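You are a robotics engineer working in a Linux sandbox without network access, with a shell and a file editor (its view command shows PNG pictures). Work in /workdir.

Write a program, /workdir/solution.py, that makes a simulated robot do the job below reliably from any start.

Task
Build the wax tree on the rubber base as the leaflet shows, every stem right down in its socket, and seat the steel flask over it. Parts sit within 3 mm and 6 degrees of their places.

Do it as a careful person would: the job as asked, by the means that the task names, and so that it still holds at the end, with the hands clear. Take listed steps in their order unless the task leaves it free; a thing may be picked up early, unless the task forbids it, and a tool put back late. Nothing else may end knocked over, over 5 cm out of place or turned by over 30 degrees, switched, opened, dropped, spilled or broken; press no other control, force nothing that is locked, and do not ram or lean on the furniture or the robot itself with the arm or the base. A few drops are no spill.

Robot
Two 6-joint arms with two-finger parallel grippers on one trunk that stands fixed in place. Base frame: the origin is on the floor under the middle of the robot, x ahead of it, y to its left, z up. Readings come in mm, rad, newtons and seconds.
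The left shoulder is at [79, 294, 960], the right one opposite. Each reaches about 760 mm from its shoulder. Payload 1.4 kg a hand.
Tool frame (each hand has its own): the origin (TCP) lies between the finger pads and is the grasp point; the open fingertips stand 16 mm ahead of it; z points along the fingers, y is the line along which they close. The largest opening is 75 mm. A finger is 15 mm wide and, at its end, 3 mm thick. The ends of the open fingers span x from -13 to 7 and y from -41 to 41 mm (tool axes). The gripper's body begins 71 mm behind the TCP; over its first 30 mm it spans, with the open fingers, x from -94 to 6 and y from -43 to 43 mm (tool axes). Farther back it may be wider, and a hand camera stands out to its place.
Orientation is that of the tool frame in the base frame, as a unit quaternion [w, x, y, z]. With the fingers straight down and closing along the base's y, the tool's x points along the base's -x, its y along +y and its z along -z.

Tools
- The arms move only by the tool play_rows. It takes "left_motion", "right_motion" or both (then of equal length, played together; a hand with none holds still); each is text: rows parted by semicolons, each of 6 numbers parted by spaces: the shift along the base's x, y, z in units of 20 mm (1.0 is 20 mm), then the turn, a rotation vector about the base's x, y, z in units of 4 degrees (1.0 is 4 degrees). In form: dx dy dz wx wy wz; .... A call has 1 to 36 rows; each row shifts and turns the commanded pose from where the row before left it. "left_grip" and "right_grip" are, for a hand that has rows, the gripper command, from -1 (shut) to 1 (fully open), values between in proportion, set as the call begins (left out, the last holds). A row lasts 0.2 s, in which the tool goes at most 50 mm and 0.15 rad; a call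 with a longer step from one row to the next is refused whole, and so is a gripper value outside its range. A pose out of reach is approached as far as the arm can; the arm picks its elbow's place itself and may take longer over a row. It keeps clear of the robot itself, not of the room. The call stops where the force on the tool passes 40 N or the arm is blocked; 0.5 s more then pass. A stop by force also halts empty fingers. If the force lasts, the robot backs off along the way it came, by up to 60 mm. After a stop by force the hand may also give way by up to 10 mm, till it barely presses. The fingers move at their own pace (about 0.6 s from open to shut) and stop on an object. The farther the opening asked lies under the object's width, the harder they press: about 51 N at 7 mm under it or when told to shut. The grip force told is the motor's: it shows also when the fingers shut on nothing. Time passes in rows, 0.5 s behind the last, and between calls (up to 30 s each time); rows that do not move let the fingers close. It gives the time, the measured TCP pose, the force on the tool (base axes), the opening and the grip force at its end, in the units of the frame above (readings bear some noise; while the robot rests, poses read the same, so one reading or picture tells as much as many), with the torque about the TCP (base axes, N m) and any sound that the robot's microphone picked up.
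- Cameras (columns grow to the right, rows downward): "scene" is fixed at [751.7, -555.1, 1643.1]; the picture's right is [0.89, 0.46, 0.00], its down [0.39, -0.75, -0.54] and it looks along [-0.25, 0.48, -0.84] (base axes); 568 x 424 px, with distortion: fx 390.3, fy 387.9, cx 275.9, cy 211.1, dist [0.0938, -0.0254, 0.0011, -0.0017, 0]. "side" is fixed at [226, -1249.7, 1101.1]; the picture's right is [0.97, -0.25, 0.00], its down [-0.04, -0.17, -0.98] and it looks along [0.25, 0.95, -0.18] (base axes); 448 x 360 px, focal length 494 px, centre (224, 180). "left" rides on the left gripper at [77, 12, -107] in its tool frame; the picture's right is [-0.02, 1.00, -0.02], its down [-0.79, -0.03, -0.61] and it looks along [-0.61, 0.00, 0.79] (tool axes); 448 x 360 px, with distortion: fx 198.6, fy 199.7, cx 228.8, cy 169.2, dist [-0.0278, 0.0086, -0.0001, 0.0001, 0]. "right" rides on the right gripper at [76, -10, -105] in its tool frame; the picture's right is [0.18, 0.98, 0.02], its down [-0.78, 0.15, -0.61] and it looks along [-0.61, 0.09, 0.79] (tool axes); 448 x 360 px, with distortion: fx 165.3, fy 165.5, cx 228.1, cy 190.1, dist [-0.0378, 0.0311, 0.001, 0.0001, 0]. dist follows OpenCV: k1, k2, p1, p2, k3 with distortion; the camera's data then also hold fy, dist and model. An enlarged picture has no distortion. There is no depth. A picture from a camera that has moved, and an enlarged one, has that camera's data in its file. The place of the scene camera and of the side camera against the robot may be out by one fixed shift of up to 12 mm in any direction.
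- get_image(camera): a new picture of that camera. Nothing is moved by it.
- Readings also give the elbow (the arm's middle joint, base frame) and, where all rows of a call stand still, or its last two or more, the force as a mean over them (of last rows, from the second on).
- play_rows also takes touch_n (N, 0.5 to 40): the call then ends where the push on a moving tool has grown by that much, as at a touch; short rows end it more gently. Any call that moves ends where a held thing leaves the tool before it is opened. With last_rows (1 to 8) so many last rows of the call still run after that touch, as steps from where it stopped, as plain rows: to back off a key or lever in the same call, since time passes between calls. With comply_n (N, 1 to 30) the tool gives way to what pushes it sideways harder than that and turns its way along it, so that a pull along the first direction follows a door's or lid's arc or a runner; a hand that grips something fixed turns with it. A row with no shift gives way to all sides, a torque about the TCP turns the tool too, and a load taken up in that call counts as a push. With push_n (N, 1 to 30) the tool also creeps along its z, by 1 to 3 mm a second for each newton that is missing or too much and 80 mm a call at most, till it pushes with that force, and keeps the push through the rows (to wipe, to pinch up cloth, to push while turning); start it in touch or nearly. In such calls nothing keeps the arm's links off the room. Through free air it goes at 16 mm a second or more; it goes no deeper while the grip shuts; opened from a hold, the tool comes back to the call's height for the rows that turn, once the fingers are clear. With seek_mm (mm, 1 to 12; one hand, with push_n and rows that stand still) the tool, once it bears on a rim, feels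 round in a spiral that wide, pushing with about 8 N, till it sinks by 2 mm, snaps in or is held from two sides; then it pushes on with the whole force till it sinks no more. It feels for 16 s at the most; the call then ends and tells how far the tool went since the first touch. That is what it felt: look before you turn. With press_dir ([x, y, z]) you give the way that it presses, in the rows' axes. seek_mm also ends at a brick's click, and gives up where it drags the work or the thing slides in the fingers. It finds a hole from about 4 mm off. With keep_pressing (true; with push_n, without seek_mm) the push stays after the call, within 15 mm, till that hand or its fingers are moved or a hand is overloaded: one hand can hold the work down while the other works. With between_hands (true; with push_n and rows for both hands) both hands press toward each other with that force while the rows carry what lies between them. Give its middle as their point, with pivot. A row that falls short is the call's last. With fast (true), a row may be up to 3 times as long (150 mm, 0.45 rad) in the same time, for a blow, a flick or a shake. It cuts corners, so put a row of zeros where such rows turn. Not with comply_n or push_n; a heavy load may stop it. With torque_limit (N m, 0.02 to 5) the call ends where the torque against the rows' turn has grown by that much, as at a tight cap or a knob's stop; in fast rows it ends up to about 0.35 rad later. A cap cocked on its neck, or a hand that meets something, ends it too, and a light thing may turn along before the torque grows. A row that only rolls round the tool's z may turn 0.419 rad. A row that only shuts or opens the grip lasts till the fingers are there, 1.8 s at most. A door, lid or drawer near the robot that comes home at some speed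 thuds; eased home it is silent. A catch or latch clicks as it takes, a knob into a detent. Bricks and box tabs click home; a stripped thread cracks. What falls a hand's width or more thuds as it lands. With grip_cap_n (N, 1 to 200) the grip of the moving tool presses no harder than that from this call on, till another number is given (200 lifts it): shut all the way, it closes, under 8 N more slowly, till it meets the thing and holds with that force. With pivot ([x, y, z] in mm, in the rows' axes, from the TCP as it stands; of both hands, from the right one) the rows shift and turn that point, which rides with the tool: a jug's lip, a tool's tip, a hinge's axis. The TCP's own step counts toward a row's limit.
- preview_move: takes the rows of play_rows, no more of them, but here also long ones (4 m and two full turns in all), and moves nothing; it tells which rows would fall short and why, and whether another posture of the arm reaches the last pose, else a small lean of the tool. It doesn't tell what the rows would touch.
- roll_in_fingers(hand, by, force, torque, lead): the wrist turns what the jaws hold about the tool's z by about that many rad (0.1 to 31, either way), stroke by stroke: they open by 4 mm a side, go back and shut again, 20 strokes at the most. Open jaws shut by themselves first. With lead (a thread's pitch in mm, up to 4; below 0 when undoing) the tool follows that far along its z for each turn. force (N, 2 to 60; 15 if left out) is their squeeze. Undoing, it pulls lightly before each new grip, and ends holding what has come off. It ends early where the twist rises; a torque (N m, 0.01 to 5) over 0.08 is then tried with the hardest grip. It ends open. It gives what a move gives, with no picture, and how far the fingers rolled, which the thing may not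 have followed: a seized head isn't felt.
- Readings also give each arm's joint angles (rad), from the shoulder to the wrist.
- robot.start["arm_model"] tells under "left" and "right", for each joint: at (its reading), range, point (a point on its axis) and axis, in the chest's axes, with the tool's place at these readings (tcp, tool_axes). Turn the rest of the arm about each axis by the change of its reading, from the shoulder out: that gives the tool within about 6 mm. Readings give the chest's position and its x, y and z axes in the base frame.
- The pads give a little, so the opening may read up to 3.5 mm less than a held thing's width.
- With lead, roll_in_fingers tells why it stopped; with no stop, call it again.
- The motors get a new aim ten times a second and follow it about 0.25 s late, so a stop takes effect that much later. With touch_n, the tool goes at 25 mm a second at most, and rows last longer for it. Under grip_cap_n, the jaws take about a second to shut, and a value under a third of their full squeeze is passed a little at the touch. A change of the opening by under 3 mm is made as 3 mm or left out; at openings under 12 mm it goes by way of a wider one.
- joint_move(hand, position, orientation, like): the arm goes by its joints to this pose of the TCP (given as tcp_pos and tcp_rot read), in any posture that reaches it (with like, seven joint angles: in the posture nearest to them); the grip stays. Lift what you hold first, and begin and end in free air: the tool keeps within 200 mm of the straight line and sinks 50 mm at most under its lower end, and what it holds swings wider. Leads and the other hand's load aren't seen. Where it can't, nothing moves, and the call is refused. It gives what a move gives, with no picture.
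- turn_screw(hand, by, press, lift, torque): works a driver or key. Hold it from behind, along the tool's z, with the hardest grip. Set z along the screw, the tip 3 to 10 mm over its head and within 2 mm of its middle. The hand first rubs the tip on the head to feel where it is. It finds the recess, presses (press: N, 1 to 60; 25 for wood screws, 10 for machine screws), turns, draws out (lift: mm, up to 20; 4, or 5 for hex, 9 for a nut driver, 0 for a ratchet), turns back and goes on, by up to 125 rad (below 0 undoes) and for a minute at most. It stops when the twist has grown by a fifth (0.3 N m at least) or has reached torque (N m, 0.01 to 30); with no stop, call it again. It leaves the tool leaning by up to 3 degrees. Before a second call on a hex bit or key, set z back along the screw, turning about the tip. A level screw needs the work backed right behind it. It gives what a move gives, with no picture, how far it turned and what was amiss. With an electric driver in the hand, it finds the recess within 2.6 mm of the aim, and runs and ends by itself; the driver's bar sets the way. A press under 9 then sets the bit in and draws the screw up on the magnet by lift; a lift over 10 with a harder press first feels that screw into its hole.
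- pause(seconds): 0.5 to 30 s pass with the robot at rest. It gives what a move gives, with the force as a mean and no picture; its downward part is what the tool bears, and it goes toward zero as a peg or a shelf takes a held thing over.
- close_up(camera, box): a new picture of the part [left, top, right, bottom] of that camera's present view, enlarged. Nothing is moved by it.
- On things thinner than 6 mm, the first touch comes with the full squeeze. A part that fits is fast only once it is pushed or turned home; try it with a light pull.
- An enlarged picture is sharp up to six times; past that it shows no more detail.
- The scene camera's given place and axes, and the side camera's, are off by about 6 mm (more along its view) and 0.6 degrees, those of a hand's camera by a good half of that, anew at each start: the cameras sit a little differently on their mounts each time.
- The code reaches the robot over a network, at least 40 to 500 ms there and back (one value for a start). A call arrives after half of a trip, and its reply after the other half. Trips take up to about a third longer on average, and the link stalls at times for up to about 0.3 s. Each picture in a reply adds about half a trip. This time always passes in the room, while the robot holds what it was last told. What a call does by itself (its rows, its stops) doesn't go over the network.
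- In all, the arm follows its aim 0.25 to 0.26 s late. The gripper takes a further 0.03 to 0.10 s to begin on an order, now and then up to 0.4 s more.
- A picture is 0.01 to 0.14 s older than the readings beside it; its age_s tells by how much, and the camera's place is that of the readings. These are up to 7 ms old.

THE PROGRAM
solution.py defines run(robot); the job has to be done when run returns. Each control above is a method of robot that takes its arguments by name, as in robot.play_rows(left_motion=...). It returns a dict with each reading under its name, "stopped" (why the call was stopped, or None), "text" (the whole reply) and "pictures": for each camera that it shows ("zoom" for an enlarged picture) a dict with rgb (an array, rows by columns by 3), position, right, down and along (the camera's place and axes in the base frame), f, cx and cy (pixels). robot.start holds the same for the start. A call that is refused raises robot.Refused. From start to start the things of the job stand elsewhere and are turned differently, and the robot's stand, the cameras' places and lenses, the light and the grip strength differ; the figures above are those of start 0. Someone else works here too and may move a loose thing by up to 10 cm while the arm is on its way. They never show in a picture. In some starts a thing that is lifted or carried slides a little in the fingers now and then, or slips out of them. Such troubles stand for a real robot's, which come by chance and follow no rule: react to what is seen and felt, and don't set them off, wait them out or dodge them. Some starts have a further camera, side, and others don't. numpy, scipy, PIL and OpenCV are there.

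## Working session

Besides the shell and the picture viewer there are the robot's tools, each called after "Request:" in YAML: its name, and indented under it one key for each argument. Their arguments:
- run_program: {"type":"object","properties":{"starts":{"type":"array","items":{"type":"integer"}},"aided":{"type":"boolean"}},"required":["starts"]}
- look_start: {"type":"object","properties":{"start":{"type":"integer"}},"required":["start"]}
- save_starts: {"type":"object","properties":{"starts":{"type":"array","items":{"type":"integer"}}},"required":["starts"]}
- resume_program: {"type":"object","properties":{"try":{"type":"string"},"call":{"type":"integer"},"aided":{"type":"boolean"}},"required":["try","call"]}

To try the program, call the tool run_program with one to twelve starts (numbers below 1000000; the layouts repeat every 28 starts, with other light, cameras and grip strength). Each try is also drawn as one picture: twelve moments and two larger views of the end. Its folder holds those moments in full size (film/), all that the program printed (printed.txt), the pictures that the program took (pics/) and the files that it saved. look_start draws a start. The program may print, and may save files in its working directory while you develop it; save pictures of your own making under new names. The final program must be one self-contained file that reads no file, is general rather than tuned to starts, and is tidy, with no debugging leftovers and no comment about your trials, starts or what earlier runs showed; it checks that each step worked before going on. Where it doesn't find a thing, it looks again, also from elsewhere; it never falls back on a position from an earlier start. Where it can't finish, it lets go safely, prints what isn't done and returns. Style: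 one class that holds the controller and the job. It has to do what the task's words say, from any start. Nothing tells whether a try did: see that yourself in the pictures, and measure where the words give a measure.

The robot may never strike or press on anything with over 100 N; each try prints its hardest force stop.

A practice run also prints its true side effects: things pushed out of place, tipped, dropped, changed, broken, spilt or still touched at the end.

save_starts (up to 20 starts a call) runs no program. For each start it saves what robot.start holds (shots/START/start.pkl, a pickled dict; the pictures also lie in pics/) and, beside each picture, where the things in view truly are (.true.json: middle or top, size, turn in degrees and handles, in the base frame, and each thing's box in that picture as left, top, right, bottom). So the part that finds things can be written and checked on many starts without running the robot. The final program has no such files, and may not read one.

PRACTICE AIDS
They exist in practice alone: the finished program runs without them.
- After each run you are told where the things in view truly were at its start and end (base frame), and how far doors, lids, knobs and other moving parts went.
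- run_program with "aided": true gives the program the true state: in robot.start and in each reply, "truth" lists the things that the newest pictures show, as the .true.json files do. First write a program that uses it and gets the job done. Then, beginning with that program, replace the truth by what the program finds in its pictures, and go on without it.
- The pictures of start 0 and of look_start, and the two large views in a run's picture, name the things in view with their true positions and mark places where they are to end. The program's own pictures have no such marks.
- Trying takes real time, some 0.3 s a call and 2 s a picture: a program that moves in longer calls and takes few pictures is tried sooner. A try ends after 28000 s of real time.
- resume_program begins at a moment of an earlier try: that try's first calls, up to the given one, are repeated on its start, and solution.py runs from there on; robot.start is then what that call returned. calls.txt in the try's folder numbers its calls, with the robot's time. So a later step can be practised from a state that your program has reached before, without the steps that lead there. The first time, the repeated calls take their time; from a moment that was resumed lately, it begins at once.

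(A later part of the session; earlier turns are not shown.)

```bash
cd /workdir; cat src/c_vision.py src/d_arm.py
```

```text
# ---------------------------------------------------------------- finding a shape's pose in a picture

GLARE = 0.25  # pixels by which a bright background eats into an outline


def lens_of(picture):
    return Record(f=picture["f"], centre=np.array([picture["cx"], picture["cy"]]) - 0.5,
                  size=np.array(picture["rgb"].shape[1::-1]))


def view_of(picture, camera, scale=1):
    view = lens_of(picture)
    view.f, view.centre, view.size = scale * view.f, scale * (view.centre + 0.5) - 0.5, scale * view.size
    view.image = cv2.GaussianBlur(cv2.resize(picture["rgb"], tuple(view.size)).astype(np.float32), (0, 0), 0.7)
    view.camera, view.tints, view.fields = camera, {}, {}
    view.rgb = cv2.resize(picture["rgb"], tuple(view.size))  # DEV
    return view


def tint(view, colour):
    """How much each pixel looks like a wax colour: above 0 where it does."""
    if colour not in view.tints:
        r, g, b = np.moveaxis(np.log(view.image + 12), 2, 0)
        view.tints[colour] = {"red": lambda: np.minimum(r - g - 0.3, r - g - 0.8 * np.abs(g - b - 0.03) - 0.24),
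                              "green": lambda: np.minimum(g - r - 0.3, 2 * (g - b)),
                              "blue": lambda: np.minimum(np.minimum(b - g - 0.12, b - r - 0.35), 2 * (g - r)),
                              "purple": lambda: np.minimum(b - g - 0.15, 2 * (r - g))}[colour]()
    return view.tints[colour]


def pixels(view, points):
    """Where points, given in the camera's frame, show in the picture."""
    return view.f * points[..., :2] / np.maximum(points[..., 2:], 1.0) + view.centre


def in_view(view, points, border=0.0):
    uv = pixels(view, points) / view.size
    return (points[..., 2] > 30) & ((uv > border) & (uv < 1 - border)).all(-1)


def shows_colour(view, colour, points):
    column, row = np.clip(np.rint(pixels(view, points)), 0, view.size - 1).astype(int).T
    return tint(view, colour)[row, column] > -0.05


def rays(view, uv):
    xy = (np.atleast_2d(uv) - view.centre) / view.f
    return np.c_[xy, np.ones(len(xy))]


def first_hits(triangles, directions):
    """For each ray from the origin, one over how far along it the first triangle is met; 0 for none."""
    planes = np.cross(np.roll(triangles, -1, 1), np.roll(triangles, -2, 1))
    volume = np.sum(planes[:, 0] * triangles[:, 0], axis=1)
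    facing = volume < -1e-6
    a, b, c = np.moveaxis(planes[facing] / volume[facing, None, None], 1, 0).astype(np.float32) @ directions.T.astype(np.float32)
    return np.where((a >= 0) & (b >= 0) & (c >= 0), a + b + c, 0).max(0, initial=0)


def nearness(triangles, directions):
    """For each ray of a camera the inverse depth of the first triangle that it meets, 0 for none."""
    ahead = triangles[..., 2].min(1) > 1
    flat = triangles[..., :2] / np.maximum(triangles[..., 2:], 1)
    beside = ((flat.min(1) > directions[:, :2].max(0)) | (flat.max(1) < directions[:, :2].min(0))).any(1)
    return first_hits(triangles[~(ahead & beside)], directions)


def visible_share(points, eyes, scenery):
    """For each of many eyes, the share of some points that the scenery does not hide."""
    triangles = np.vstack([apply(item.T, item.shape.points)[item.shape.faces] for item in scenery])
    return np.mean([first_hits(triangles - point, eyes - point) < 1 for point in points], axis=0)


def nearest_few(points, focus):
    return points[np.argsort(np.linalg.norm(points - focus, axis=1))[np.arange(9) ** 2]]


def occluders(scenery, eye, middle, radius, colour=None):
    """Triangles, in the frame of a camera at eye, of what shows near a ball; and whether they have this colour."""
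    back = inverse(eye)
    centres = apply(back, [middle] + [item.middle for item in scenery])
    cones = np.arcsin(np.minimum(np.array([radius] + [item.radius for item in scenery]) / np.linalg.norm(centres, axis=1), 1))
    near = np.arccos(np.clip(unit(centres) @ unit(centres[0]), -1, 1)) < cones + cones[0]
    return [(apply(back @ item.T, item.shape.points)[item.shape.faces], item.colour == colour)
            for item in itertools.compress(scenery, near[1:])]


def prop(shape, T, colour="", owner=None):
    """An item of scenery: something that may hide a thing."""
    return Record(shape=shape, T=T, colour=colour, owner=owner, middle=apply(T, shape.middle),
                  radius=shape.radius * np.linalg.norm(T[:3, 0]))


def contour(view, shape, T, others=(), creases=True, step=3.0):
    """Points along the visible edges of a shape at pose T in the camera's frame.

    others lists (triangles, has the same colour) of what else is in view. Points of the outline,
    where the colour ends, are told from those on inner edges; their normals point outwards.
    A face that is seen at a glancing angle mirrors the room, so its colour can't be counted on.
    """
    points = apply(T, shape.points)
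    facing = -np.sum((shape.normals @ T[:3, :3].T) * unit(points[shape.faces[:, 0]]), axis=1)
    left, right = facing[shape.edges[:, 2:]].T > 0
    mirrors = (facing > 0) & (facing < 0.4)
    glancing = mirrors[shape.edges[:, 2:]].any(1) & shape.sharp
    chosen = ((left != right) | (left & shape.sharp & (creases | glancing))) & (points[shape.edges[:, :2], 2].min(1) > 20)
    ends = np.where(left[chosen, None], shape.edges[chosen, :2], shape.edges[chosen, 1::-1])
    along = np.diff(pixels(view, points[ends]), axis=1)[:, 0]
    length = np.linalg.norm(along, axis=1)
    total = np.cumsum(length)
    marks = np.arange(step / 2, length.sum() - 1e-6, max(min(step, length.sum() / 120), 1.2, length.sum() / 900))
    index = np.searchsorted(total, marks)
    share = ((total[index] - marks) / length[index])[:, None]
    ends, glancing = ends[index], glancing[chosen][index]
    local = share * shape.points[ends[:, 0]] + (1 - share) * shape.points[ends[:, 1]]
    normal = unit(along[index][:, ::-1] * [-1, 1])
    seen = apply(T, local)
    uv = pixels(view, seen)
    keep = ((uv > 3) & (uv < view.size - 4)).all(1)
    outline = np.zeros(len(uv), bool)
    if keep.any():
        probes = rays(view, np.vstack([uv[keep] + k * normal[keep] for k in (0.3, 2.5, -2.5)]))
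        limit = 1 / (seen[keep, 2] - 0.6)
        own = nearness(points[shape.faces], probes[:2 * keep.sum()]).reshape(2, -1)
        visible, free = own[0] < limit, own[1] == 0
        for triangles, alike in others:
            near = nearness(triangles, probes).reshape(3, -1)
            visible &= near.max(0) < limit
            free &= (near[1] == 0) | (not alike)
        outline[keep] = free
        glancing[keep] |= free & (nearness(points[shape.faces[mirrors & (facing < 0.3)]], probes[2 * keep.sum():]) > 0)
        keep[keep] = visible & (free | creases | glancing[keep])
    return Record(local=local[keep], uv=uv[keep], normal=normal[keep], outline=outline[keep], glancing=glancing[keep],
                  ends=ends[keep], share=share[keep],  # DEV
                  )


def image_motion(view, T, local):
    """How the pixels of a shape's points move with a nudge of its pose: (points, 2, 6)."""
    seen = apply(T, local)
    lens = np.zeros((len(seen), 2, 3))
    lens[:, 0, 0] = lens[:, 1, 1] = 1
    lens[:, :, 2] = -seen[:, :2] / seen[:, 2:]
    sliding = (lens * (view.f / seen[:, 2, None, None])) @ T[:3, :3]
    return np.concatenate([sliding, np.cross(local[:, None], sliding)], axis=2)


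def find_edges(view, colour, edge, reach):
    """For each contour point: how far along its normal the picture has that edge, and whether it has one."""
    steps = np.arange(-reach - 3, reach + 3.1, 0.5)
    grid = (edge.uv[:, None] + steps[:, None] * edge.normal[:, None]).astype(np.float32)

    def sample(image):
        return cv2.remap(image, grid, None, cv2.INTER_CUBIC, borderMode=cv2.BORDER_REPLICATE)

    colours = sample(view.image)
    change = (colours[:, 7:-3] - colours[:, 3:-7]) / (colours[:, 5:-5].mean(2, keepdims=True) + 25)
    strength = np.linalg.norm(change, axis=2)
    worth = np.minimum(strength / 0.25, 1) * (strength > 0.05)
    if colour == "black":
        worth[edge.outline] *= change[edge.outline].sum(2) > 0.2
    elif colour != "steel":
        wax = sample(tint(view, colour))
        inside, outside = wax[:, :-10], wax[:, 10:]
        ends_here = (inside - outside > 0.06) & (outside < 0.05) & (inside > -0.3)
        may_end = (outside < 0.05) & (np.maximum.accumulate(inside, axis=1) > outside + 0.03)
        worth[edge.outline] *= np.where(edge.glancing[:, None], may_end, ends_here * np.minimum(inside - outside, 0.4))[edge.outline]
    before, here, after = strength[:, :-2], strength[:, 1:-1], strength[:, 2:]
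    steps = steps[6:-6]
    worth = worth[:, 1:-1] * ((here >= before) & (here > after)) * np.exp(-0.5 * (steps / reach) ** 2)
    pick = np.arange(len(worth)), worth.argmax(1)
    curve = np.minimum(before[pick] - 2 * here[pick] + after[pick], -1e-6)
    return steps[pick[1]] + np.clip(0.25 * (before[pick] - after[pick]) / curve, -0.3, 0.3), worth[pick] > 0


def fit_pose(view, kind, guess, doubt, others=(), twist=np.zeros(6), reaches=(9, 5, 3, 2, 1.5)):
    """Pulls a shape's edges onto those of the picture, starting from a guess with covariance doubt."""
    state = np.r_[twist, 0.0]  # the last entry is how much the lens fattens the outline
    prior = np.zeros((7, 7))
    prior[:6, :6], prior[6, 6] = doubt, 0.25 ** 2
    for reach in reaches:
        T = nudge(guess, state[:6])
        edge = contour(view, kind.shape, T, [(triangles * T[2, 3] / guess[2, 3], alike) for triangles, alike in others], reach <= 3 or kind.colour == "steel")
        if len(edge.uv) < 15:
            return None
        offset, found = find_edges(view, kind.colour, edge, reach)
        target = edge.uv + (offset + GLARE * edge.outline)[:, None] * edge.normal
        for width in (1.0, 0.6, 0.35, 0.3):
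            T = nudge(guess, state[:6])
            slope = np.c_[np.einsum("ni,nij->nj", edge.normal, image_motion(view, T, edge.local)), edge.outline]
            miss = np.sum((target - pixels(view, apply(T, edge.local))) * edge.normal, 1) - state[6] * edge.outline
            weight = found / (1 + (miss / (width * reach)) ** 2) ** 2 / max(1.0, reach / 3) ** 2
            weight *= np.where(edge.outline, 1.0, 0.5)
            info = slope.T @ (weight[:, None] * slope)
            state = prior @ np.linalg.solve(np.eye(7) + info @ prior, slope.T @ (weight * miss) + info @ state)
    good = found & (np.abs(miss) < 1.0)
    judged = edge.outline if edge.outline.sum() >= 15 and kind.colour != "steel" else np.ones_like(good)
    tip = judged & (edge.local[:, 2] < kind.stem)  # the stem alone tells how a ring is turned
    stem = found[tip] | shows_colour(view, kind.colour, apply(T, edge.local[tip] * Z)) if tip.any() else found[tip]
    return Record(guess=guess, twist=state[:6], T=nudge(guess, state[:6]), support=good.sum(), share=good.mean(),
                  quality=min(good[judged].mean(), 0.3 + (stem.sum() + 3) / (len(stem) + 3)),
                  stem=stem,  # DEV
                  edge=edge, target=target, good=good, weight=weight, miss=miss, slope=slope, bias=state[6],  # DEV
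                  info=info[:6, :6] - np.outer(info[6, :6], info[6, :6]) / (info[6, 6] + 1 / prior[6, 6]))


def plain_area(view, rows, columns):
    """Mask of the area without edges in which most of some pixels lie."""
    shade = np.log(cv2.GaussianBlur(view.image, (0, 0), 2) + 15)
    slope = np.linalg.norm([cv2.Sobel(shade, cv2.CV_32F, *way) / 8 for way in ((1, 0), (0, 1))], axis=(0, 3))
    areas = cv2.connectedComponents(cv2.erode((slope < 0.014).astype(np.uint8), np.ones((7, 7))), connectivity=4)[1]
    chosen = 1 + np.bincount(areas[rows, columns], minlength=2)[1:].argmax()
    return cv2.dilate((areas == chosen).astype(np.uint8), np.ones((13, 13)))


def edge_field(view, colour):
    """The direction of the picture's outlines at half size; for steel, as the doubled angle."""
    if colour not in view.fields:
        plain = colour in ("black", "steel")
        image = np.log(view.image.mean(2) + 20) * -4 if plain else np.clip(4 * tint(view, colour), -0.6, 0.6)
        image = cv2.GaussianBlur(cv2.resize(image, None, fx=0.5, fy=0.5, interpolation=cv2.INTER_AREA), (0, 0), 0.7)
        field = -(cv2.Sobel(image, cv2.CV_32F, 1, 0) + 1j * cv2.Sobel(image, cv2.CV_32F, 0, 1))
        if colour == "steel":
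            field = field ** 2 / (np.abs(field) + 1e-6)
        field /= np.abs(field) + 0.7
        view.fields[colour] = cv2.GaussianBlur(np.dstack([field.real, field.imag]).astype(np.float32), (0, 0), 1.0)
    return view.fields[colour]


def slide_outline(view, kind, guess, doubt, others=()):
    """Slides a shape's outline over the picture; gives the best match and the nudge that explains it."""
    edge = contour(view, kind.shape, guess, others, kind.colour == "steel", step=5.0)
    if len(edge.uv) < 10:
        return -1.0, np.zeros(6)
    motion = image_motion(view, guess, edge.local).mean(0)
    wander = motion @ doubt @ motion.T + 4 * np.eye(2)
    reach = int(min(2 * np.sqrt(wander.diagonal().max()), 130)) + 1
    direction = edge.normal @ [1, 1j]
    direction = direction ** 2 if kind.colour == "steel" else direction * edge.outline / max(edge.outline.mean(), 0.1)
    cell = (edge.uv / 2).astype(int)
    low, high = cell.min(0), cell.max(0) + 1
    template = np.zeros((*(high - low)[::-1], 2), np.float32)
    np.add.at(template, tuple((cell - low).T[::-1]), np.c_[direction.real, direction.imag] / len(cell))
    field = np.pad(edge_field(view, kind.colour), ((reach, reach + 1), (reach, reach + 1), (0, 0)))
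    match = cv2.matchTemplate(field[low[1]:high[1] + 2 * reach, low[0]:high[0] + 2 * reach], template, cv2.TM_CCORR)
    moves = 2.0 * np.dstack(np.meshgrid(*[np.arange(-reach, reach + 1)] * 2)).reshape(-1, 2)
    match = match.ravel() - 0.008 * np.sum(moves @ np.linalg.inv(wander) * moves, axis=1)
    return match.max(), doubt @ motion.T @ np.linalg.solve(wander, moves[match.argmax()])


def search_pose(view, kind, guesses, doubt, others=(), tries=3):
    """The best fit of a shape among several guesses at its pose, or None."""
    slid = sorted(((*slide_outline(view, kind, T, doubt, others), T) for T in guesses), key=lambda s: -s[0])
    fits = [fit_pose(view, kind, T, doubt, others, twist) for match, twist, T in slid[:tries] if match > 0.05]
    return max(filter(None, fits), key=lambda fit: fit.quality + fit.share, default=None)


# ---------------------------------------------------------------- the arms
# Joints are counted here as: heading, three pitches (down is positive), swing, roll; all 0 with the arm stretched ahead.

AXES = np.array([Z, Y, Y, Y, Z, X])
JOINT_OFFSET = np.array([0.012, 0.015, 0.015, 0.03, 0.03, 0.05])  # how far the joints may be from their readings
JOINT_DRIFT = np.array([0.002, 0.006, 0.006, 0.006, 0.006, 0.006])  # how much that changes over a radian of travel
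JOINT_PLAY = np.array([0.003, 0.0015, 0.0015, 0.004, 0.005, 0.006])  # how much of it is new after each move
BALL = mesh(lathe([(0.5, -0.9), (1, -0.35), (1, 0.35), (0.5, 0.9)], 7))
PALM = np.array([(-94, -43, -101), (6, 43, -71)])
PALM_SHAPE = mesh(cuboid(*PALM))
PALM_STUDS = studs(PALM_SHAPE, 22)
FINGER_STUDS = np.vstack([points[(points[:, 2] > low) & (points[:, 2] <= high)] for points, low, high in
                          ((studs(fingers(20), 5), -2, 17), (studs(fingers(20), 10), -30, -2), (studs(fingers(20), 20), -72, -30))])
FINE_STUDS = studs(fingers(20), 3)[studs(fingers(20), 3)[:, 2] > -35]
GRAZE = np.interp(np.r_[FINGER_STUDS[:, 2], PALM_STUDS[:, 2]], (-40, 5), (0, 4))  # fingertips may come nearer to the bench
TRAVEL_PACE = 32.0
STANDOFF = 35.0
OPEN_TO_LEAVE = 13.0
PASSING_COST = 7.0  # of passing a part from hand to hand
RELAY_COST = 38.0  # of setting it down and fetching it anew
RUN_UP = np.array([0.012, 0.014, 0.014, 0.02, 0.02, 0.02])  # travel after which a joint has forgotten how it stood
DETOURS = np.random.default_rng(0).normal(0, RUN_UP, (3000, 6))


def describe_arm(name, start):
    """An arm's link lengths, joint limits and bulk, from the robot's own data."""
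    model, moving = start["arm_model"][name], [0, 1, 3, 4, 5, 6]
    chest = start["chest position"][2] * Z
    points, axes = np.array(model["point"])[moving] + chest, unit(np.array(model["axis"])[moving])
    tool = pose(Rotation.from_matrix(np.transpose(model["tool_axes"])).as_matrix(), model["tcp"] + chest)
    wrist = points[5] + axes[5] * (axes[5] @ (points[4] - points[5]))
    foot = np.r_[points[0, :2], points[1, 2]]
    arm = Record(name=name, foot=foot, wrist=apply(inverse(tool), wrist),
                 lengths=np.linalg.norm(np.diff([foot, *points[1:4], wrist], axis=0), axis=1))
    arm.flange = turn(90 * DEG * Y) @ shift(-arm.wrist)
    q = joints(arm, tool)
    sign = np.sign(np.einsum("kij,kj,ki->k", links(arm, q)[:6, :3, :3], AXES, axes))
    arm.limits = arm.ends = np.sort(q + sign * (np.array(model["range"]).T - model["at"])[:, moving], axis=0)
    arm.ends[0, 2] = max(arm.ends[0, 2], 0.03)
    arm.mount = inverse(tool_pose(start, name)) @ camera_pose(start["pictures"][name])
    camera = apply(arm.mount, -14 * Z)
    balls = ([(1, x * X, 45) for x in np.linspace(0, arm.lengths[1], 6)]
             + [(2, k * arm.lengths[2] * X + (1 - k) * 55 * Z, 36) for k in np.linspace(0, 1, 8)]
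             + [(3, arm.lengths[3] * k * X + z * Z, 36) for k, z in ((0.5, 0), (1, 0), (1, 50))]
             + [(6, np.array([-44, 0, -125]), 33), (6, camera, 18)]
             + [(6, camera * [k, k, 1], 10) for k in (0, 0.2, 0.4, 0.6, 0.8)])
    arm.ball_links, arm.ball_points, arm.ball_radii = map(np.array, zip(*balls))
    return arm


def tool_pose(reply, name):
    return pose(Rotation.from_quat(np.roll(reply[f"{name}_tcp_rot"], -1)).as_matrix(), reply[f"{name}_tcp_pos"])


def camera_pose(picture):
    axes = np.transpose([picture["right"], picture["down"], picture["along"]])
    return pose(Rotation.from_matrix(axes).as_matrix(), picture["position"])


def links(arm, q):
    """The frames of the six joints and of the tool, for one posture or for many."""
    T, frames = np.eye(4), []
    for k, offset in enumerate([arm.foot, *np.outer(arm.lengths, X), 0 * X]):
        K, angle = np.pad(skew(AXES[k]), (0, 1)), q[..., k, None, None]
        T = T @ (shift(offset) + np.sin(angle) * K + (1 - np.cos(angle)) * (K @ K))
        frames.append(T)
    return np.stack(frames + [T @ arm.flange], axis=-3)


def tool_at(arm, q):
    return links(arm, q)[..., 6, :, :]


def tool_motion(arm, q):
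    """How the tool is nudged by each joint."""
    frames = links(arm, q)
    frames = inverse(frames[6]) @ frames[:6]
    axes = np.einsum("kij,kj->ki", frames[:, :3, :3], AXES)
    return np.c_[np.cross(frames[:, :3, 3], axes), axes].T


def bend(arm, out, up, pitch):
    """The three pitch joints that bring the fourth joint so far out and up from the shoulder."""
    upper, lower = arm.lengths[1:3]
    cosine = (out ** 2 + up ** 2 - upper ** 2 - lower ** 2) / (2 * upper * lower)
    elbow = np.arccos(np.clip(cosine, -1, 1)) - np.maximum(cosine - 1, 0)
    shoulder = np.arctan2(-up, out) - np.arctan2(lower * np.sin(elbow), upper + lower * np.cos(elbow))
    return shoulder, elbow, pitch - shoulder - elbow


def joints(arm, T):
    """The posture for one tool pose or for many. Out of reach, it lies outside the joints' limits."""
    x, y, z = np.moveaxis(T[..., :3, :3] @ arm.wrist + T[..., :3, 3] - arm.foot, -1, 0)
    heading = np.arctan2(y, x)
    c, s = np.cos(heading)[..., None], np.sin(heading)[..., None]
    ahead, aside, above = c * T[..., 0, :3] + s * T[..., 1, :3], c * T[..., 1, :3] - s * T[..., 0, :3], T[..., 2, :3]
    pitch = np.arctan2(-above[..., 2], ahead[..., 2])
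    top = np.sin(pitch)[..., None] * ahead + np.cos(pitch)[..., None] * above
    pitches = bend(arm, np.hypot(x, y) - arm.lengths[0] - arm.lengths[3] * np.cos(pitch), z + arm.lengths[3] * np.sin(pitch), pitch)
    return np.stack([heading, *pitches, np.arcsin(np.clip(aside[..., 2], -1, 1)), np.arctan2(top[..., 1], -top[..., 0])], axis=-1)


def leeway(arm, q):
    """How far (rad) a posture keeps from the joints' limits, from a stretched elbow and from a folded wrist."""
    return np.minimum(q - arm.limits[0] - [0, 0, 0.12, 0, 0.25, 0], arm.limits[1] - q - [0, 0, 0.3, 0, 0.25, 0]).min(-1)


def bulk(arm, q, narrow, wide):
    """The room that an arm takes in each of several postures while its fingers move between two openings."""
    frames = links(arm, np.atleast_2d(q))
    carriers = frames[:, arm.ball_links]
    balls = np.einsum("nkij,kj->nki", carriers[..., :3, :3], arm.ball_points) + carriers[..., :3, 3]
    narrow, wide = (np.broadcast_to(width, len(frames))[:, None] for width in (narrow, wide))
    return Record(T=frames[:, 6], balls=balls, radii=arm.ball_radii, narrow=narrow, wide=wide)


def hand_studs(body):
    """Points on the fingers and the palm."""
    side = np.r_[np.sign(FINGER_STUDS[:, 1]), np.zeros(len(PALM_STUDS))]
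    return apply(body.T, np.vstack([FINGER_STUDS, PALM_STUDS]) + (side * (body.wide / 2 - 10))[..., None] * Y)


def box_distance(dx, dy, dz):
    outside = np.sqrt(np.maximum(dx, 0) ** 2 + np.maximum(dy, 0) ** 2 + np.maximum(dz, 0) ** 2)
    return outside + np.minimum(np.maximum(np.maximum(dx, dy), dz), 0)


def hand_distance(body, points, which=slice(None)):
    """Distance of each point from the fingers and the palm, for each posture."""
    x, y, z = np.moveaxis(apply(inverse(body.T[which]), points), -1, 0)
    y, least, thickness = np.abs(y), np.interp(z, FINGER[:, 0], FINGER[:, 1]), np.interp(z, FINGER[:, 0], FINGER[:, 2])
    finger = box_distance(np.maximum(0.77 * (least - x), x - 7),
                          np.maximum(body.narrow[which] / 2 - y, y - body.wide[which] / 2 - thickness), np.maximum(z - 16, -71 - z))
    return np.minimum(finger, box_distance(*[np.maximum(low - v, v - high) for v, low, high in zip((x, y, z), *PALM)]))


def open_hand(T, width, opening):
    """Hands at poses T whose fingers move between a width and that much more."""
    return Record(T=T, narrow=np.reshape(width, (-1, 1)), wide=np.reshape(width + opening, (-1, 1)))


@functools.lru_cache
def own_costs(kind):
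    """What each grip costs by itself. It is no good if more of the hand than its pads touches the part."""
    grips = kind.grips
    room = hand_distance(open_hand(grips.T, grips.width + 9, grips.opening - 9), studs(kind.shape, kind.shape.radius / 12)).min(1)
    return grips.cost + np.where(room > 1.2, 3 / np.clip(room, 1, 3), np.inf)


def passing_costs(giver, kind, held, width, opening):
    """What it costs the other hand, for each twin of each grip, to take over a part that a hand holds like this."""
    tools = (held @ kind.twins[:, None] @ kind.grips.T).reshape(-1, 4, 4)
    cost = np.where((tools[:, 2, 2] < 0.5) & ~np.resize(kind.grips.rough, len(tools)), np.resize(own_costs(kind), len(tools)), np.inf)
    points = [FINE_STUDS + np.sign(FINE_STUDS) * Y * (span / 2 - 10) for span in (width, width + opening)]
    points = np.vstack(points + [hand_studs(open_hand(np.eye(4), width, 0))[0]])
    for back, stride, weight in ((0, 9, 0), (0, 1, 12), (12, 1, 4)):
        live = np.isfinite(cost)
        poses = tools[live] @ shift(-back * Z)
        taker = open_hand(poses, *[np.resize(span, len(live))[live] for span in (kind.grips.width, kind.grips.opening)])
        room = hand_distance(taker, points[::stride]).min(1)
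        for body, owner in ((taker, giver), (open_hand(inverse(poses), width, opening), giver.other)):
            carried = owner.ball_links == 6
            room = np.minimum(room, (hand_distance(body, owner.ball_points[carried]) - owner.ball_radii[carried] - 6).min(1))
        cost[live] += np.where(room > 1, weight / np.clip(room, 1, 10), np.inf)
    return cost.reshape(len(kind.twins), -1)


@functools.cache
def passing_table(giver, kind, k):
    return passing_costs(giver, kind, inverse(kind.grips.T[k]), kind.grips.width[k], min(kind.grips.opening[k], OPEN_TO_LEAVE)).min(0)


def held_grip(arm):
    """The grip that a hand has on its load just now."""
    return Record(T=inverse(arm.load.T)[None], width=arm.width, rough=arm.grip.rough)


def arm_distance(body, points):
    """Distance of the arm's links and of its camera from the nearest of some points, for each posture."""
    return (KDTree(points).query(body.balls, distance_upper_bound=120)[0] - body.radii).min(1)


def arms_distance(body, rival):
    """Distance between an arm in each of its postures and the other arm in any of its postures."""
    guard = body.radii + np.where(np.arange(len(body.radii)) < 14, 30, 6)
    centres, radii = rival.balls.reshape(-1, 3), np.tile(guard, len(rival.balls))
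    between_balls = np.linalg.norm(body.balls[:, :, None] - centres, axis=-1) - (body.radii + guard)[:, None] / 2
    from_hand = KDTree(hand_studs(rival).reshape(-1, 3)).query(body.balls, distance_upper_bound=150)[0] - guard
    return np.minimum((np.minimum(between_balls.min(1), hand_distance(body, centres)) - radii).min(1), from_hand.min(1))


def trunk_distance(body):
    """Distance of an arm's wrist and hand from the robot's trunk and from its own upper arm."""
    centres = np.concatenate([body.balls[:, 14:], apply(body.T, [(0, 0, -15), (-44, 0, -75)])], axis=1)
    beam = np.hypot(np.maximum(centres[..., 0] - 165, 0), np.maximum(centres[..., 2] - 950, 0))
    own = (np.linalg.norm(centres[:, :, None] - body.balls[:, None, :8], axis=-1) - body.radii[:8]).min(2)
    return (np.minimum(np.minimum(beam, own), centres[..., 0] - 50) - np.r_[body.radii[14:], 45, 70]).min(1)


def lookouts(arm, random):
    """Many postures from which an arm's camera might watch, with the camera's pose in each."""
    heading, out, up, pitch, swing, roll = random.uniform([-1.4, 80, -130, -0.3, -1.2, -1.9], [1.4, 480, 330, 2.1, 1.2, 1.9], (16000, 6)).T
    q = np.stack([heading, *bend(arm, out, up, pitch), swing, roll], axis=-1)
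    q = q[leeway(arm, q) > 0.12]
    q = q[trunk_distance(bulk(arm, q, 0, 75)) > 25]
    return Record(q=q, eye=tool_at(arm, q) @ arm.mount)


def raised(arm, q, height, drawn_in):
    """A posture with the tool lifted to at least some height and drawn toward the shoulder."""
    frames = links(arm, q)
    x, y, up = frames[3, :3, 3] - frames[1, :3, 3]
    up += max(height - frames[6, 2, 3], 0)
    longest = max(np.linalg.norm(frames[3, :3, 3] - frames[1, :3, 3]), 0.98 * arm.lengths[1:3].sum())
    out = min(max(np.hypot(x, y) - drawn_in, min(np.hypot(x, y), 150)), np.sqrt(max(longest ** 2 - up ** 2, 0)))
    return np.clip(np.r_[q[0], bend(arm, out, up, q[1:4].sum()), q[4:]], arm.limits[0] + 0.08, arm.limits[1] - 0.08)


def run_up_for(arm, T, way):
    """Where the joints start from to come to T against way: each travels far enough to forget how it stood."""
    q = joints(arm, T)
    straight = joints(arm, shift(way) @ T) - q
    starts = np.sign(straight + DETOURS) * np.maximum(np.abs(straight + DETOURS), RUN_UP)
    return starts[np.linalg.norm((starts - straight) @ tool_motion(arm, q).T * [1, 1, 1, 70, 70, 70], axis=1).argmin()]


def eased_path(arm, stops, pace):
    """Postures, one a row, that lead through some stops and slow down at each. pace is in mm a row."""
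    path = [stops[0]]
    for a, b in itertools.pairwise(stops):
        poses = tool_at(arm, np.linspace(a, b, 9))
        length = 8 * max(max(distance, 280 * angle) for distance, angle in map(gap, poses, poses[1:]))
        share = np.linspace(0, 1, int(np.ceil(1.5 * (length - 0.1) / pace)) + 1)[1:, None]
        path += list(a + (b - a) * share ** 2 * (3 - 2 * share))


def straight_path(arm, A, B, pace):
    """Postures, one a row, that take the tool straight from A to B."""
    distance, angle = gap(A, B)
    rows = int(max(distance, 150 * angle) / pace) + 1
    return joints(arm, np.array([between(A, B, (row + 1) / rows) for row in range(rows)]))


# ---------------------------------------------------------------- the bench

BENCH_HEIGHT = 740.0  # where the search for the bench's top begins
HANDY_PLACE = 380 * X  # where both arms work with ease
CELL = 5.0
LEVELS = np.r_[0, RACK_HEIGHT, 40:361:20]  # heights at which the room over the bench is charted
BENCH_GRID = np.stack(np.meshgrid(np.arange(100, 1000, CELL), np.arange(-750, 750, CELL), [0.0], indexing="ij"), axis=-1)[:, :, 0]


def cells(points):
    """Index into the bench's maps for each point."""
    index = np.rint((points[..., :2] - BENCH_GRID[0, 0, :2]) / CELL).astype(int)
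    return tuple(np.moveaxis(np.clip(index, 0, np.array(BENCH_GRID.shape[:2]) - 1), -1, 0))



def beyond_front_edge(bare):
    """The cells between the robot and the bench."""
    outline = cv2.fillConvexPoly(np.zeros(bare.shape, np.uint8), cv2.convexHull(np.argwhere(bare)[:, ::-1]), 1)
    columns = np.flatnonzero(outline.any(0))
    front = outline.argmax(0)[columns]
    slant = np.median(front[20:] - front[:-20]) / 20
    return np.arange(len(bare))[:, None] < np.median(front - slant * columns) + slant * np.arange(bare.shape[1]) + 3
```

```bash
cd /workdir; cat src/e_belief.py src/f_look.py
```

```text
# ---------------------------------------------------------------- the robot at work

class WaxTreeBuilder:
    """Builds the wax tree. One Kalman filter holds where the cameras, the hands and all parts are."""

    def __init__(self, robot):
        self.robot, self.frames, self.doubt = robot, [], np.zeros((0, 0))
        self.random = np.random.default_rng(0)
        self.bench = self.add_frame(Record(), None, shift(BENCH_HEIGHT * Z), spread((0, 0, 30), (0.05, 0.05, 0)))
        self.arms = [self.add_arm(name) for name in ("left", "right")]
        self.arms[0].other, self.arms[1].other = self.arms[::-1]
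        self.fixed_cameras = [self.add_camera(name, None, camera_pose(picture), spread(10, 0.6))
                              for name, picture in sorted(robot.start["pictures"].items()) if name in ("scene", "side")]
        self.things = [self.add_frame(Record(kind=kind, found=False, fell=False, seat=None, seated=False), self.bench, pose(), spread(0, 0)) for kind in PARTS]
        self.base = self.things[0]
        self.base.checked = False
        self.bare = np.zeros(BENCH_GRID.shape[:2], int)  # how many pictures showed the bench there
        self.clutter = self.unseen = np.full(self.bare.shape, LEVELS[-1])  # how tall an unknown thing there might be
        self.doubted, self.troubled, self.failures = [], False, 0
        self.take_readings(robot.start)

    # ------------------------------------------------------------ what is where

    def add_frame(self, frame, parent, T, doubt):
        frame.parent, frame.T, frame.motion = parent, T, np.eye(6)
        frame.slot = slice(len(self.doubt), len(self.doubt) + len(doubt))
        self.doubt = block_diag(self.doubt, doubt)
        self.frames.append(frame)
        return frame

    def add_camera(self, name, parent, T, doubt):
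        return self.add_frame(Record(name=name, lens=lens_of(self.robot.start["pictures"][name])), parent, T, doubt)

    def add_arm(self, name):
        """An arm's joints differ from their readings by a slowly changing offset and by their play."""
        arm = describe_arm(name, self.robot.start)
        arm.sent = tool_pose(self.robot.start, name)
        arm.read = arm.goal = arm.home = joints(arm, arm.sent)
        arm.errors, arm.trim, arm.lead, arm.friction = np.zeros((2, 6)), np.zeros(6), np.zeros(6), np.zeros(6)
        arm.load = arm.way_out = None
        self.add_frame(arm, None, arm.sent, np.diag(np.r_[JOINT_OFFSET, JOINT_PLAY] ** 2))
        arm.camera = self.add_camera(name, arm, arm.mount, spread(3, 0.4))
        arm.lookouts = lookouts(arm, self.random)
        return arm

    def take_readings(self, reply):
        for arm in self.arms:
            read = joints(arm, tool_pose(reply, arm.name))
            moved = np.abs(read - arm.read)
            kept = np.r_[np.ones(6), np.full(6, np.exp(-moved.max() / 0.02))]
            arm.errors *= kept.reshape(2, 6)
            self.fade(arm, kept, np.diag(np.r_[JOINT_DRIFT ** 2 * moved.max(), JOINT_PLAY ** 2 * (1 - kept[6:] ** 2)]))
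            arm.read, arm.width, arm.force = read, reply[f"{arm.name}_gripper_width"], np.array(reply[f"{arm.name}_ft_force"])
            self.refresh(arm)

    def refresh(self, arm):
        arm.q, arm.limits = arm.read + arm.errors.sum(0), arm.ends + arm.errors[0]
        arm.limits[0, 2] = max(arm.limits[0, 2], arm.ends[0, 2])
        arm.T, arm.motion = tool_at(arm, arm.q), np.tile(tool_motion(arm, arm.q), 2)

    def world(self, frame):
        return frame.T if frame.parent is None else self.world(frame.parent) @ frame.T

    def sensitivity(self, frame):
        """How a frame is nudged by each entry of the filter's state."""
        J = np.zeros((6, len(self.doubt)))
        J[:, frame.slot] = frame.motion
        return J if frame.parent is None else J + adjoint(inverse(frame.T)) @ self.sensitivity(frame.parent)

    def relation(self, frame, to):
        T = inverse(self.world(to)) @ self.world(frame)
        return T, self.sensitivity(frame) - adjoint(inverse(T)) @ self.sensitivity(to)

    def loosen(self, frame, doubt):
        self.doubt[frame.slot, frame.slot] += doubt

    def attach(self, thing, parent):
        """From now on a thing moves with another frame."""
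        thing.T, J = self.relation(thing, parent)
        thing.parent = parent
        self.doubt[thing.slot] = J @ self.doubt
        self.doubt[:, thing.slot] = self.doubt @ J.T

    def relabel(self, thing, T):
        """Turns the frame of a thing that has nothing attached to it."""
        thing.T = thing.T @ T
        self.doubt[thing.slot] = adjoint(inverse(T)) @ self.doubt[thing.slot]
        self.doubt[:, thing.slot] = self.doubt[:, thing.slot] @ adjoint(inverse(T)).T

    def fade(self, frame, kept, doubt):
        """Keeps only a share of what is known of a frame's small errors, and makes up for that with fresh doubt."""
        self.doubt[frame.slot] *= kept[:, None]
        self.doubt[:, frame.slot] *= kept
        self.loosen(frame, doubt)

    def unsettle(self, thing, amount=1.0):
        """Allows for a thing, and all that carries it, having been moved by a touch."""
        if thing.parent is self.bench:
            loose = thing.rest.wobble >= 1
            self.loosen(thing, amount ** 2 * spread((0.8, 0.8, 0.1 * loose), (0.6 * loose, 0.6 * loose, 40 / thing.kind.shape.radius), thing.T))
        elif thing.parent in self.arms:
            lever = adjoint(inverse(thing.T) @ shift(8 * Z))
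            self.loosen(thing, amount ** 2 * lever @ spread((0.4, 0.15, 0.4), (0.6, 1.5, 0.6)) @ lever.T)
        elif thing.seated and thing.kind.play is not None:
            kept, place = np.exp(-amount ** 2 / 4), min(thing.seat.T @ thing.kind.twins, key=lambda T: gap(T, thing.T)[1])
            thing.T = nudge(place, kept * difference(place, thing.T))
            self.fade(thing, np.full(6, kept), (1 - kept ** 2) * thing.kind.play)
        else:
            lever = adjoint(shift(thing.kind.tip + 4 * Z))
            self.loosen(thing, amount ** 2 * lever @ spread((0.2, 0.2, 0.5), (1.5, 2.5, 1.2) if thing.kind in TIERS else 0.5) @ lever.T)
        if thing.parent in self.things:
            self.unsettle(thing.parent, amount)

    def assume(self, thing, parent, T, doubt):
        """Forgets where a thing was and starts from a guess."""
        thing.parent, thing.T = parent, T
        self.doubt[thing.slot] = self.doubt[:, thing.slot] = 0
        self.loosen(thing, doubt)

    def learn(self, J, noise, info, pull):
        """Takes a measured pose, in information form, into the filter. J is its sensitivity."""
        cross = self.doubt @ J.T
        gain = cross @ np.linalg.inv(np.eye(6) + info @ (J @ cross + noise))
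        change = gain @ pull
        self.doubt -= gain @ info @ cross.T
        self.doubt = (self.doubt + self.doubt.T) / 2
        for frame in self.frames:
            if hasattr(frame, "errors"):
                frame.errors += change[frame.slot].reshape(2, 6)
                self.refresh(frame)
            else:
                frame.T = nudge(frame.T, change[frame.slot])

    def lose(self, thing):
        thing.found, thing.seat, thing.seated = False, None, False
        thing.fell |= thing.parent is not self.bench
        for arm in self.arms:
            arm.load = None if arm.load is thing else arm.load

    def surface(self, thing):
        return apply(self.world(thing), thing.kind.studs)

    def middle(self, thing):
        return apply(self.world(thing), thing.kind.shape.middle)

    def carried_by(self, frame):
        """The parts that sit on a frame, and those that sit on them."""
        return [part for thing in self.known() if thing.parent is frame for part in [thing] + self.carried_by(thing)]

    def known(self, *but):
        return [thing for thing in self.things if thing.found and thing not in but]

    # ------------------------------------------------------------ looking

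    def photograph(self, camera, box, scale=1):
        reply = self.robot.close_up(camera=camera.name, box=[round(edge) for edge in box])
        return view_of(reply["pictures"]["zoom"], camera, scale)

    def zoom_on(self, camera, points, margin):
        """An enlarged picture of some points with a margin (mm) round them, or None if the camera misses them."""
        lens, seen = camera.lens, apply(inverse(self.world(camera)), points)
        seen = seen[in_view(lens, seen)]
        if len(seen) <= len(points) / 2:
            return None
        uv = pixels(lens, seen)
        size = np.ptp(uv, axis=0) + 2 * margin * lens.f / seen[:, 2].mean()
        half = np.clip((size / lens.size).max(), 1 / 6, 1) * lens.size / 2
        centre = np.clip((uv.min(0) + uv.max(0)) / 2, half, lens.size - half)
        return self.photograph(camera, np.r_[centre - half, centre + half])

    def scenery(self, camera=None):
        """The parts and their holders; for a camera, also the arms. Only its own fingers are just where they are believed."""
        items = [prop(thing.kind.shape, self.world(thing), thing.kind.colour, thing) for thing in self.known()]
        items += [prop(holder(thing.rest.holder), self.bench.T @ shift(thing.T[:3, 3] * [1, 1, 0]), "wood", thing)
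                  for thing in self.known() if thing.parent is self.bench and thing.rest.holder]
        for arm in self.arms if camera else ():
            items += self.arm_scenery(arm, arm.q, 0 if camera is arm.camera else 2.5)
        return items

    def scenery_round(self, focus):
        """What may hide a point on the bench or on the tree; small parts that are farther off count as balls."""
        items = [item for item in self.scenery() if not item.owner or item.owner.parent not in self.arms]
        return [item if item.radius > 30 or np.linalg.norm(item.middle - focus) < 70 else prop(BALL, pose(0.8 * item.radius * np.eye(3), item.middle))
                for item in items]

    def arm_scenery(self, arm, q, margin):
        body = bulk(arm, q, 0, 0)
        return ([prop(fingers(arm.width, margin), body.T[0], "black", arm), prop(PALM_SHAPE, body.T[0], "black")]
                + [prop(BALL, pose(radius * np.eye(3), centre), "black") for centre, radius in zip(body.balls[0], body.radii)])

    def looks(self, thing):
        """As much of a part as shows where it is now."""
        return thing.rest.seen if thing.parent is self.bench else thing.kind

    def in_the_way(self, view, frame, kind):
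        return occluders([item for item in self.scenery(view.camera) if item.owner is not frame], self.world(view.camera),
                         apply(self.world(frame), kind.shape.middle), kind.shape.radius + 5, kind.colour)

    def measure(self, view, frame, kind, slack=0.12, least=0.6):
        """Fits a shape where it is expected in a picture and learns from that. Tells whether it was there.

        A small shape's size tells little of its distance, and a ring seen from the front little
        of its tilt; that is left to a second camera.
        """
        guess, J = self.relation(frame, view.camera)
        depth = np.outer(*2 * [np.r_[guess[:3, 3] @ guess[:3, :3], 0, 0, 0] / kind.shape.radius])
        noise = spread(slack, 30 * slack / kind.shape.radius) + 0.2 ** 2 * depth
        doubt = J @ self.doubt @ J.T + noise
        others = self.in_the_way(view, frame, kind)
        fit = search_pose(view, kind, [guess], doubt, others)
        if fit and fit.quality < 0.75:
            fits = [fit_pose(view, kind, guess, doubt, others, twist) for twist in (fit.twist, 0 * fit.twist)]
            fit = max(filter(None, fits + [fit]), key=lambda fit: fit.quality)
        self.last_fit, self.last_doubt = fit, doubt  # DEV
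        if not fit or fit.quality < least or fit.support < 20 or fit.twist @ np.linalg.solve(doubt, fit.twist) > 50:
            return False
        noise += depth * (0.1 if kind.colour in ("black", "steel") else 2)
        if kind.stem > -np.inf and abs(unit(guess[:3, 3]) @ guess[:3, 1]) > 0.88:
            noise += spread(0, (8, 0, 8))
        self.learn(J, noise, fit.info, (np.linalg.inv(doubt) + fit.info) @ fit.twist)
        return True

    def track(self, view, thing):
        """Measures a part, allowing that it was moved if it fits badly where it was."""
        doubt = self.doubt.copy()
        for amount, least in ((0, 0.75), (4, 0.75), (0, 0.6), (2, 0.6)):
            self.unsettle(thing, amount)
            if self.measure(view, thing, self.looks(thing), least=least):
                return True
            self.doubt = doubt.copy()
        return False

    def look(self, camera, things):
        """Takes one picture of some things and tells for each whether it was seen where expected."""
        doubts = [J[:3] @ self.doubt @ J[:3].T for _, J in (self.relation(thing, camera) for thing in things)]
        view = self.zoom_on(camera, np.vstack([self.surface(thing) for thing in things]), 5 + 1.5 * np.sqrt(max(map(np.trace, doubts))))
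        return np.array([bool(view) and self.track(view, thing) for thing in things])

    def best_pose(self, thing, poses, marks):
        """Which of some poses of a part explains best how both hands' cameras show some parts. The first is preferred."""
        points, scores = np.vstack([self.surface(mark) for mark in marks]), np.zeros(len(poses))
        views = [self.zoom_on(arm.camera, points, 20) for arm in self.arms]
        for view, mark, (k, thing.T) in itertools.product(filter(None, views), marks, enumerate(poses)):
            fit = search_pose(view, self.looks(mark), [self.relation(mark, view.camera)[0]], spread(5, 4), self.in_the_way(view, mark, mark.kind))
            scores[k] += fit.quality + fit.share if fit else 0
        thing.T = poses[0]
        log("  turn", scores[0].round(2), scores.argmax(), scores.max().round(2), np.median(scores).round(2))  # DEV
        return poses[scores.argmax() if scores.max() > scores[0] + 0.1 else 0]

    def check_turn(self, thing):
        """Tries all turns of a part on the bench; the base is judged by the tree that it carries."""
        spot, tree = shift(thing.T[:3, 3]), self.carried_by(thing)[-5:]
        poses = [spot @ turn(yaw * Z) @ inverse(spot) @ thing.T for yaw in (np.arange(0, 360, 10) * DEG if tree else thing.rest.yaws)]
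        best = self.best_pose(thing, poses, tree or [thing])
        if best is not poses[0]:
            self.assume(thing, self.bench, best, thing.rest.doubt)

    def find_in_hand(self, arm):
        """Tries where a part may have slid to in the fingers. Tells whether it is seen there."""
        thing, pads = arm.load, shift(10 * Z)
        best = self.best_pose(thing, [pads @ turn(angle * DEG * Y) @ inverse(pads) @ thing.T for angle in (0, -12, 12, -24, 24, -36, 36)], [thing])
        self.assume(thing, arm, best, spread((5, 1, 5), (3, 8, 3), best))
        return any([self.look(watcher.camera, [thing])[0] for watcher in (arm, arm.other)])

    def read_hole(self, camera):
        """Finds how the base is turned from the dark corners of its square hole. Tells whether they showed."""
        view = self.zoom_on(camera, self.surface(self.base), 8)
        if not view or not self.track(view, self.base):
            return False
        radius, angle = np.meshgrid((5.4, 5.8, 6.2, 6.6), np.arange(0, 360, 5) * DEG)
        ring = np.dstack([radius * np.cos(angle), radius * np.sin(angle), 0 * angle + BASE_HEIGHT])
        shade = cv2.remap(view.image.mean(2), pixels(view, apply(self.relation(self.base, camera)[0], ring)).astype(np.float32), None, cv2.INTER_CUBIC)
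        wave = np.mean((shade - shade.mean()) * np.exp(4j * angle)) / (shade.std() + 1e-6)
        log("  hole", abs(wave), np.angle(wave) / 4 / DEG)  # DEV
        if abs(wave) < 0.3:
            return False
        self.relabel(self.base, turn(np.angle(wave) / 4 * Z))
        self.loosen(self.base, spread(0, (0, 0, 2)))
        return self.track(view, self.base)

    def look_at_fingers(self, camera, arm):
        shape = fingers(arm.width)
        view = self.zoom_on(camera, apply(arm.T, shape.points[shape.points[:, 2] > -30]), 15)
        return bool(view) and self.measure(view, arm, Record(shape=shape, colour="black", stem=-np.inf), 0.5)

    # ------------------------------------------------------------ searching the bench

    def missing(self, kind):
        return [thing for thing in self.things if thing.kind is kind and not thing.found]

    def rests(self, kind):
        return kind.rests + kind.falls * any(thing.fell for thing in self.missing(kind))

    def on_bench(self, view, uv, height):
        """Where the rays through some pixels come to a height over the bench."""
        eye = self.world(view.camera)
        ways = rays(view, uv) @ eye[:3, :3].T
        return eye[:3, 3] + ways * (self.bench.T[2, 3] + height - eye[2, 3]) / np.minimum(ways[:, 2:], -1e-3)

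    def within_reach(self, points):
        distance = np.min([np.linalg.norm((points - arm.foot)[..., :2], axis=-1) for arm in self.arms], axis=0)
        return (distance < 820) & (points[..., 0] > 150) & (np.abs(points[..., 1]) < 620)

    def spot_by_outline(self, view, kind):
        """Pixels where a picture looks most like a big round part on the bench."""
        back, found, spots = inverse(self.world(view.camera)), [], []
        for place in BENCH_GRID[::14, ::14][self.within_reach(BENCH_GRID[::14, ::14])]:
            guess = back @ self.bench.T @ shift(place)
            if in_view(view, apply(guess, kind.shape.middle)):
                match, twist = slide_outline(view, kind, guess, spread((30, 30, 5), 0))
                found.append((match, pixels(view, apply(nudge(guess, twist), kind.shape.middle))))
        for match, uv in sorted(found, key=lambda item: -item[0]):
            if match > 0.12 and all(np.linalg.norm(uv - other) > 25 for other in spots):
                spots.append(uv)
        return spots[:3]

    def spot_by_colour(self, view, kind):
        """Pixels where a picture has a patch of a part's colour and size that nothing known explains."""
        back, spots = inverse(self.world(view.camera)), []
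        mask = cv2.morphologyEx((tint(view, kind.colour) > 0).astype(np.uint8), cv2.MORPH_CLOSE, np.ones((3, 3)))
        for thing in self.known():
            seen = apply(back, self.surface(thing))
            if thing.kind.colour in (kind.colour, "purple") and seen[:, 2].min() > 30:
                hull = cv2.convexHull(np.rint(pixels(view, seen)).astype(np.int32))
                cv2.polylines(cv2.fillConvexPoly(mask, hull, 0), [hull], True, 0, 3)
        for *corner, width, height, area in cv2.connectedComponentsWithStats(mask)[2][1:]:
            uv = np.add(corner, [width / 2, height / 2])
            place = self.on_bench(view, uv, kind.shape.radius)[0]
            scale = apply(back, place)[2] / view.f
            if self.within_reach(place) and 0.65 < np.hypot(width, height) * scale / kind.shape.radius < 4 and area * scale ** 2 > 25:
                spots.append(uv)
        return spots

    def identify(self, view, kind, places):
        """Checks in a close picture whether a missing part is there, and takes it into the filter if so.

        places tells where its middle would be for each of its ways to rest.
        """
        eye, fits = self.world(view.camera), []
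        others = occluders(self.scenery(view.camera), eye, places[0], kind.shape.radius + 15, kind.colour)
        for rest, place in zip(self.rests(kind), places):
            poses = [turn(yaw * Z) @ rest.T for yaw in rest.yaws]
            poses = [inverse(eye) @ shift(place - apply(T, rest.seen.shape.middle)) @ T for T in poses]
            doubt = rest.doubt * np.outer(*2 * [[0, 0, 0, 1, 1, 1]]) + spread(np.sqrt(self.doubt[2, 2] + 40), 1)
            fits.append((search_pose(view, rest.seen, poses, doubt, others), rest))
        fit, rest = max(fits, key=lambda pair: pair[0].quality if pair[0] else 0)
        self.last_fit = fit  # DEV
        if not fit or fit.quality < 0.72:
            return False
        thing, T = self.missing(kind)[0], inverse(self.bench.T) @ eye @ fit.T @ inverse(rest.T)
        self.assume(thing, self.bench, shift(T[:3, 3] * [1, 1, 0]) @ turn(np.arctan2(T[1, 0], T[0, 0]) * Z) @ rest.T, rest.doubt)
        if all(np.linalg.norm(self.middle(other) - self.middle(thing)) > 15 for other in self.known()):
            thing.rest, thing.found = rest, True
            thing.found = self.measure(view, thing, rest.seen)
        return thing.found

    def chart(self, view):
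        """Notes where a picture shows the bare bench or rack: nothing stands there, nor between there and the camera."""
        T = self.relation(self.bench, view.camera)[0]
        seen = apply(T, BENCH_GRID + LEVELS[:, None, None, None] * Z)
        shows = in_view(view, seen) & (np.sum(seen ** 2, axis=-1) < 2.8 * view.f * (seen @ T[:3, 2]) ** 2 / inverse(T)[2, 3])
        column, row = np.moveaxis(np.clip(pixels(view, seen), 0, view.size - 1).astype(int), -1, 0)
        distances = {thing: np.linalg.norm((BENCH_GRID - thing.T[:3, 3])[..., :2], axis=-1)
                     for thing in self.known() if thing.parent is self.bench and not thing.fell}
        for level, radius in enumerate((90, 30)):
            near = shows[level] & np.any([distance < radius for thing, distance in distances.items() if thing.rest.holder == LEVELS[level]], axis=0)
            if near.sum() > 8 * radius:
                top = plain_area(view, row[level, near], column[level, near])
                self.bare += shows[0] & (top[row[0], column[0]] > level)
                free = (shows & (cv2.morphologyEx(top, cv2.MORPH_CLOSE, np.ones((19, 19)))[row, column] > 0))[level:]
                self.unseen = np.minimum(self.unseen, np.where(free.any(0), LEVELS[level + free.argmax(0)], LEVELS[-1]))
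        for thing, distance in distances.items():
            under = distance < (28 if thing.rest.holder else min(thing.kind.shape.radius, 54) + 10)
            self.unseen[under], self.bare[under] = thing.rest.holder, 0 if thing.rest.holder else 2
        self.clutter = self.unseen * ~beyond_front_edge(self.bare) if self.bare.sum() > 3000 else self.unseen

    def scan(self, camera):
        """Searches all that a camera sees for the parts that are missing, and charts the bench."""
        size, tried = camera.lens.size, []

        def follow_up(view, kind, spots):
            for uv in spots:
                places = [self.on_bench(view, uv, apply(rest.T, rest.seen.shape.middle)[2])[0] for rest in self.rests(kind)]
                if self.missing(kind) and all(kind is not other or np.linalg.norm(places[0] - there) > 8 for other, there in tried):
                    tried.append((kind, places[0]))
                    close = self.zoom_on(camera, places, kind.shape.radius + 12)
                    if close:
                        self.identify(close, kind, places)

        self.get_bearings(camera, 3)
        whole = self.photograph(camera, np.r_[0, 0, size], 2)
        for kind in (BASE, FLASK):
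            if self.missing(kind):
                follow_up(whole, kind, self.spot_by_outline(whole, kind))
        for corner in sorted(itertools.product((0, 0.3, 0.6), repeat=2), key=lambda corner: -corner.count(0.3)):
            kinds = [kind for kind in (*TIERS, HUB, SPRUE) if self.missing(kind)]
            probes = size * (corner + np.array(list(itertools.product((0.05, 0.2, 0.35), repeat=2))))
            if kinds and self.within_reach(self.on_bench(whole, 2 * probes, 0)).any():
                tile = self.photograph(camera, np.r_[size * corner, size * corner + 0.4 * size])
                for kind in kinds:
                    follow_up(tile, kind, self.spot_by_colour(tile, kind))
        self.chart(whole)

    def get_bearings(self, camera, count):
        """Ties a camera to the bench by a few parts that it sees, big ones first."""
        back = inverse(self.world(camera))
        things = [thing for thing in self.known() if thing.parent is self.bench and in_view(camera.lens, apply(back, self.middle(thing)), 0.05)]
        for thing in things[:3 * count]:
            count -= count > 0 and self.look(camera, [thing])[0]
```

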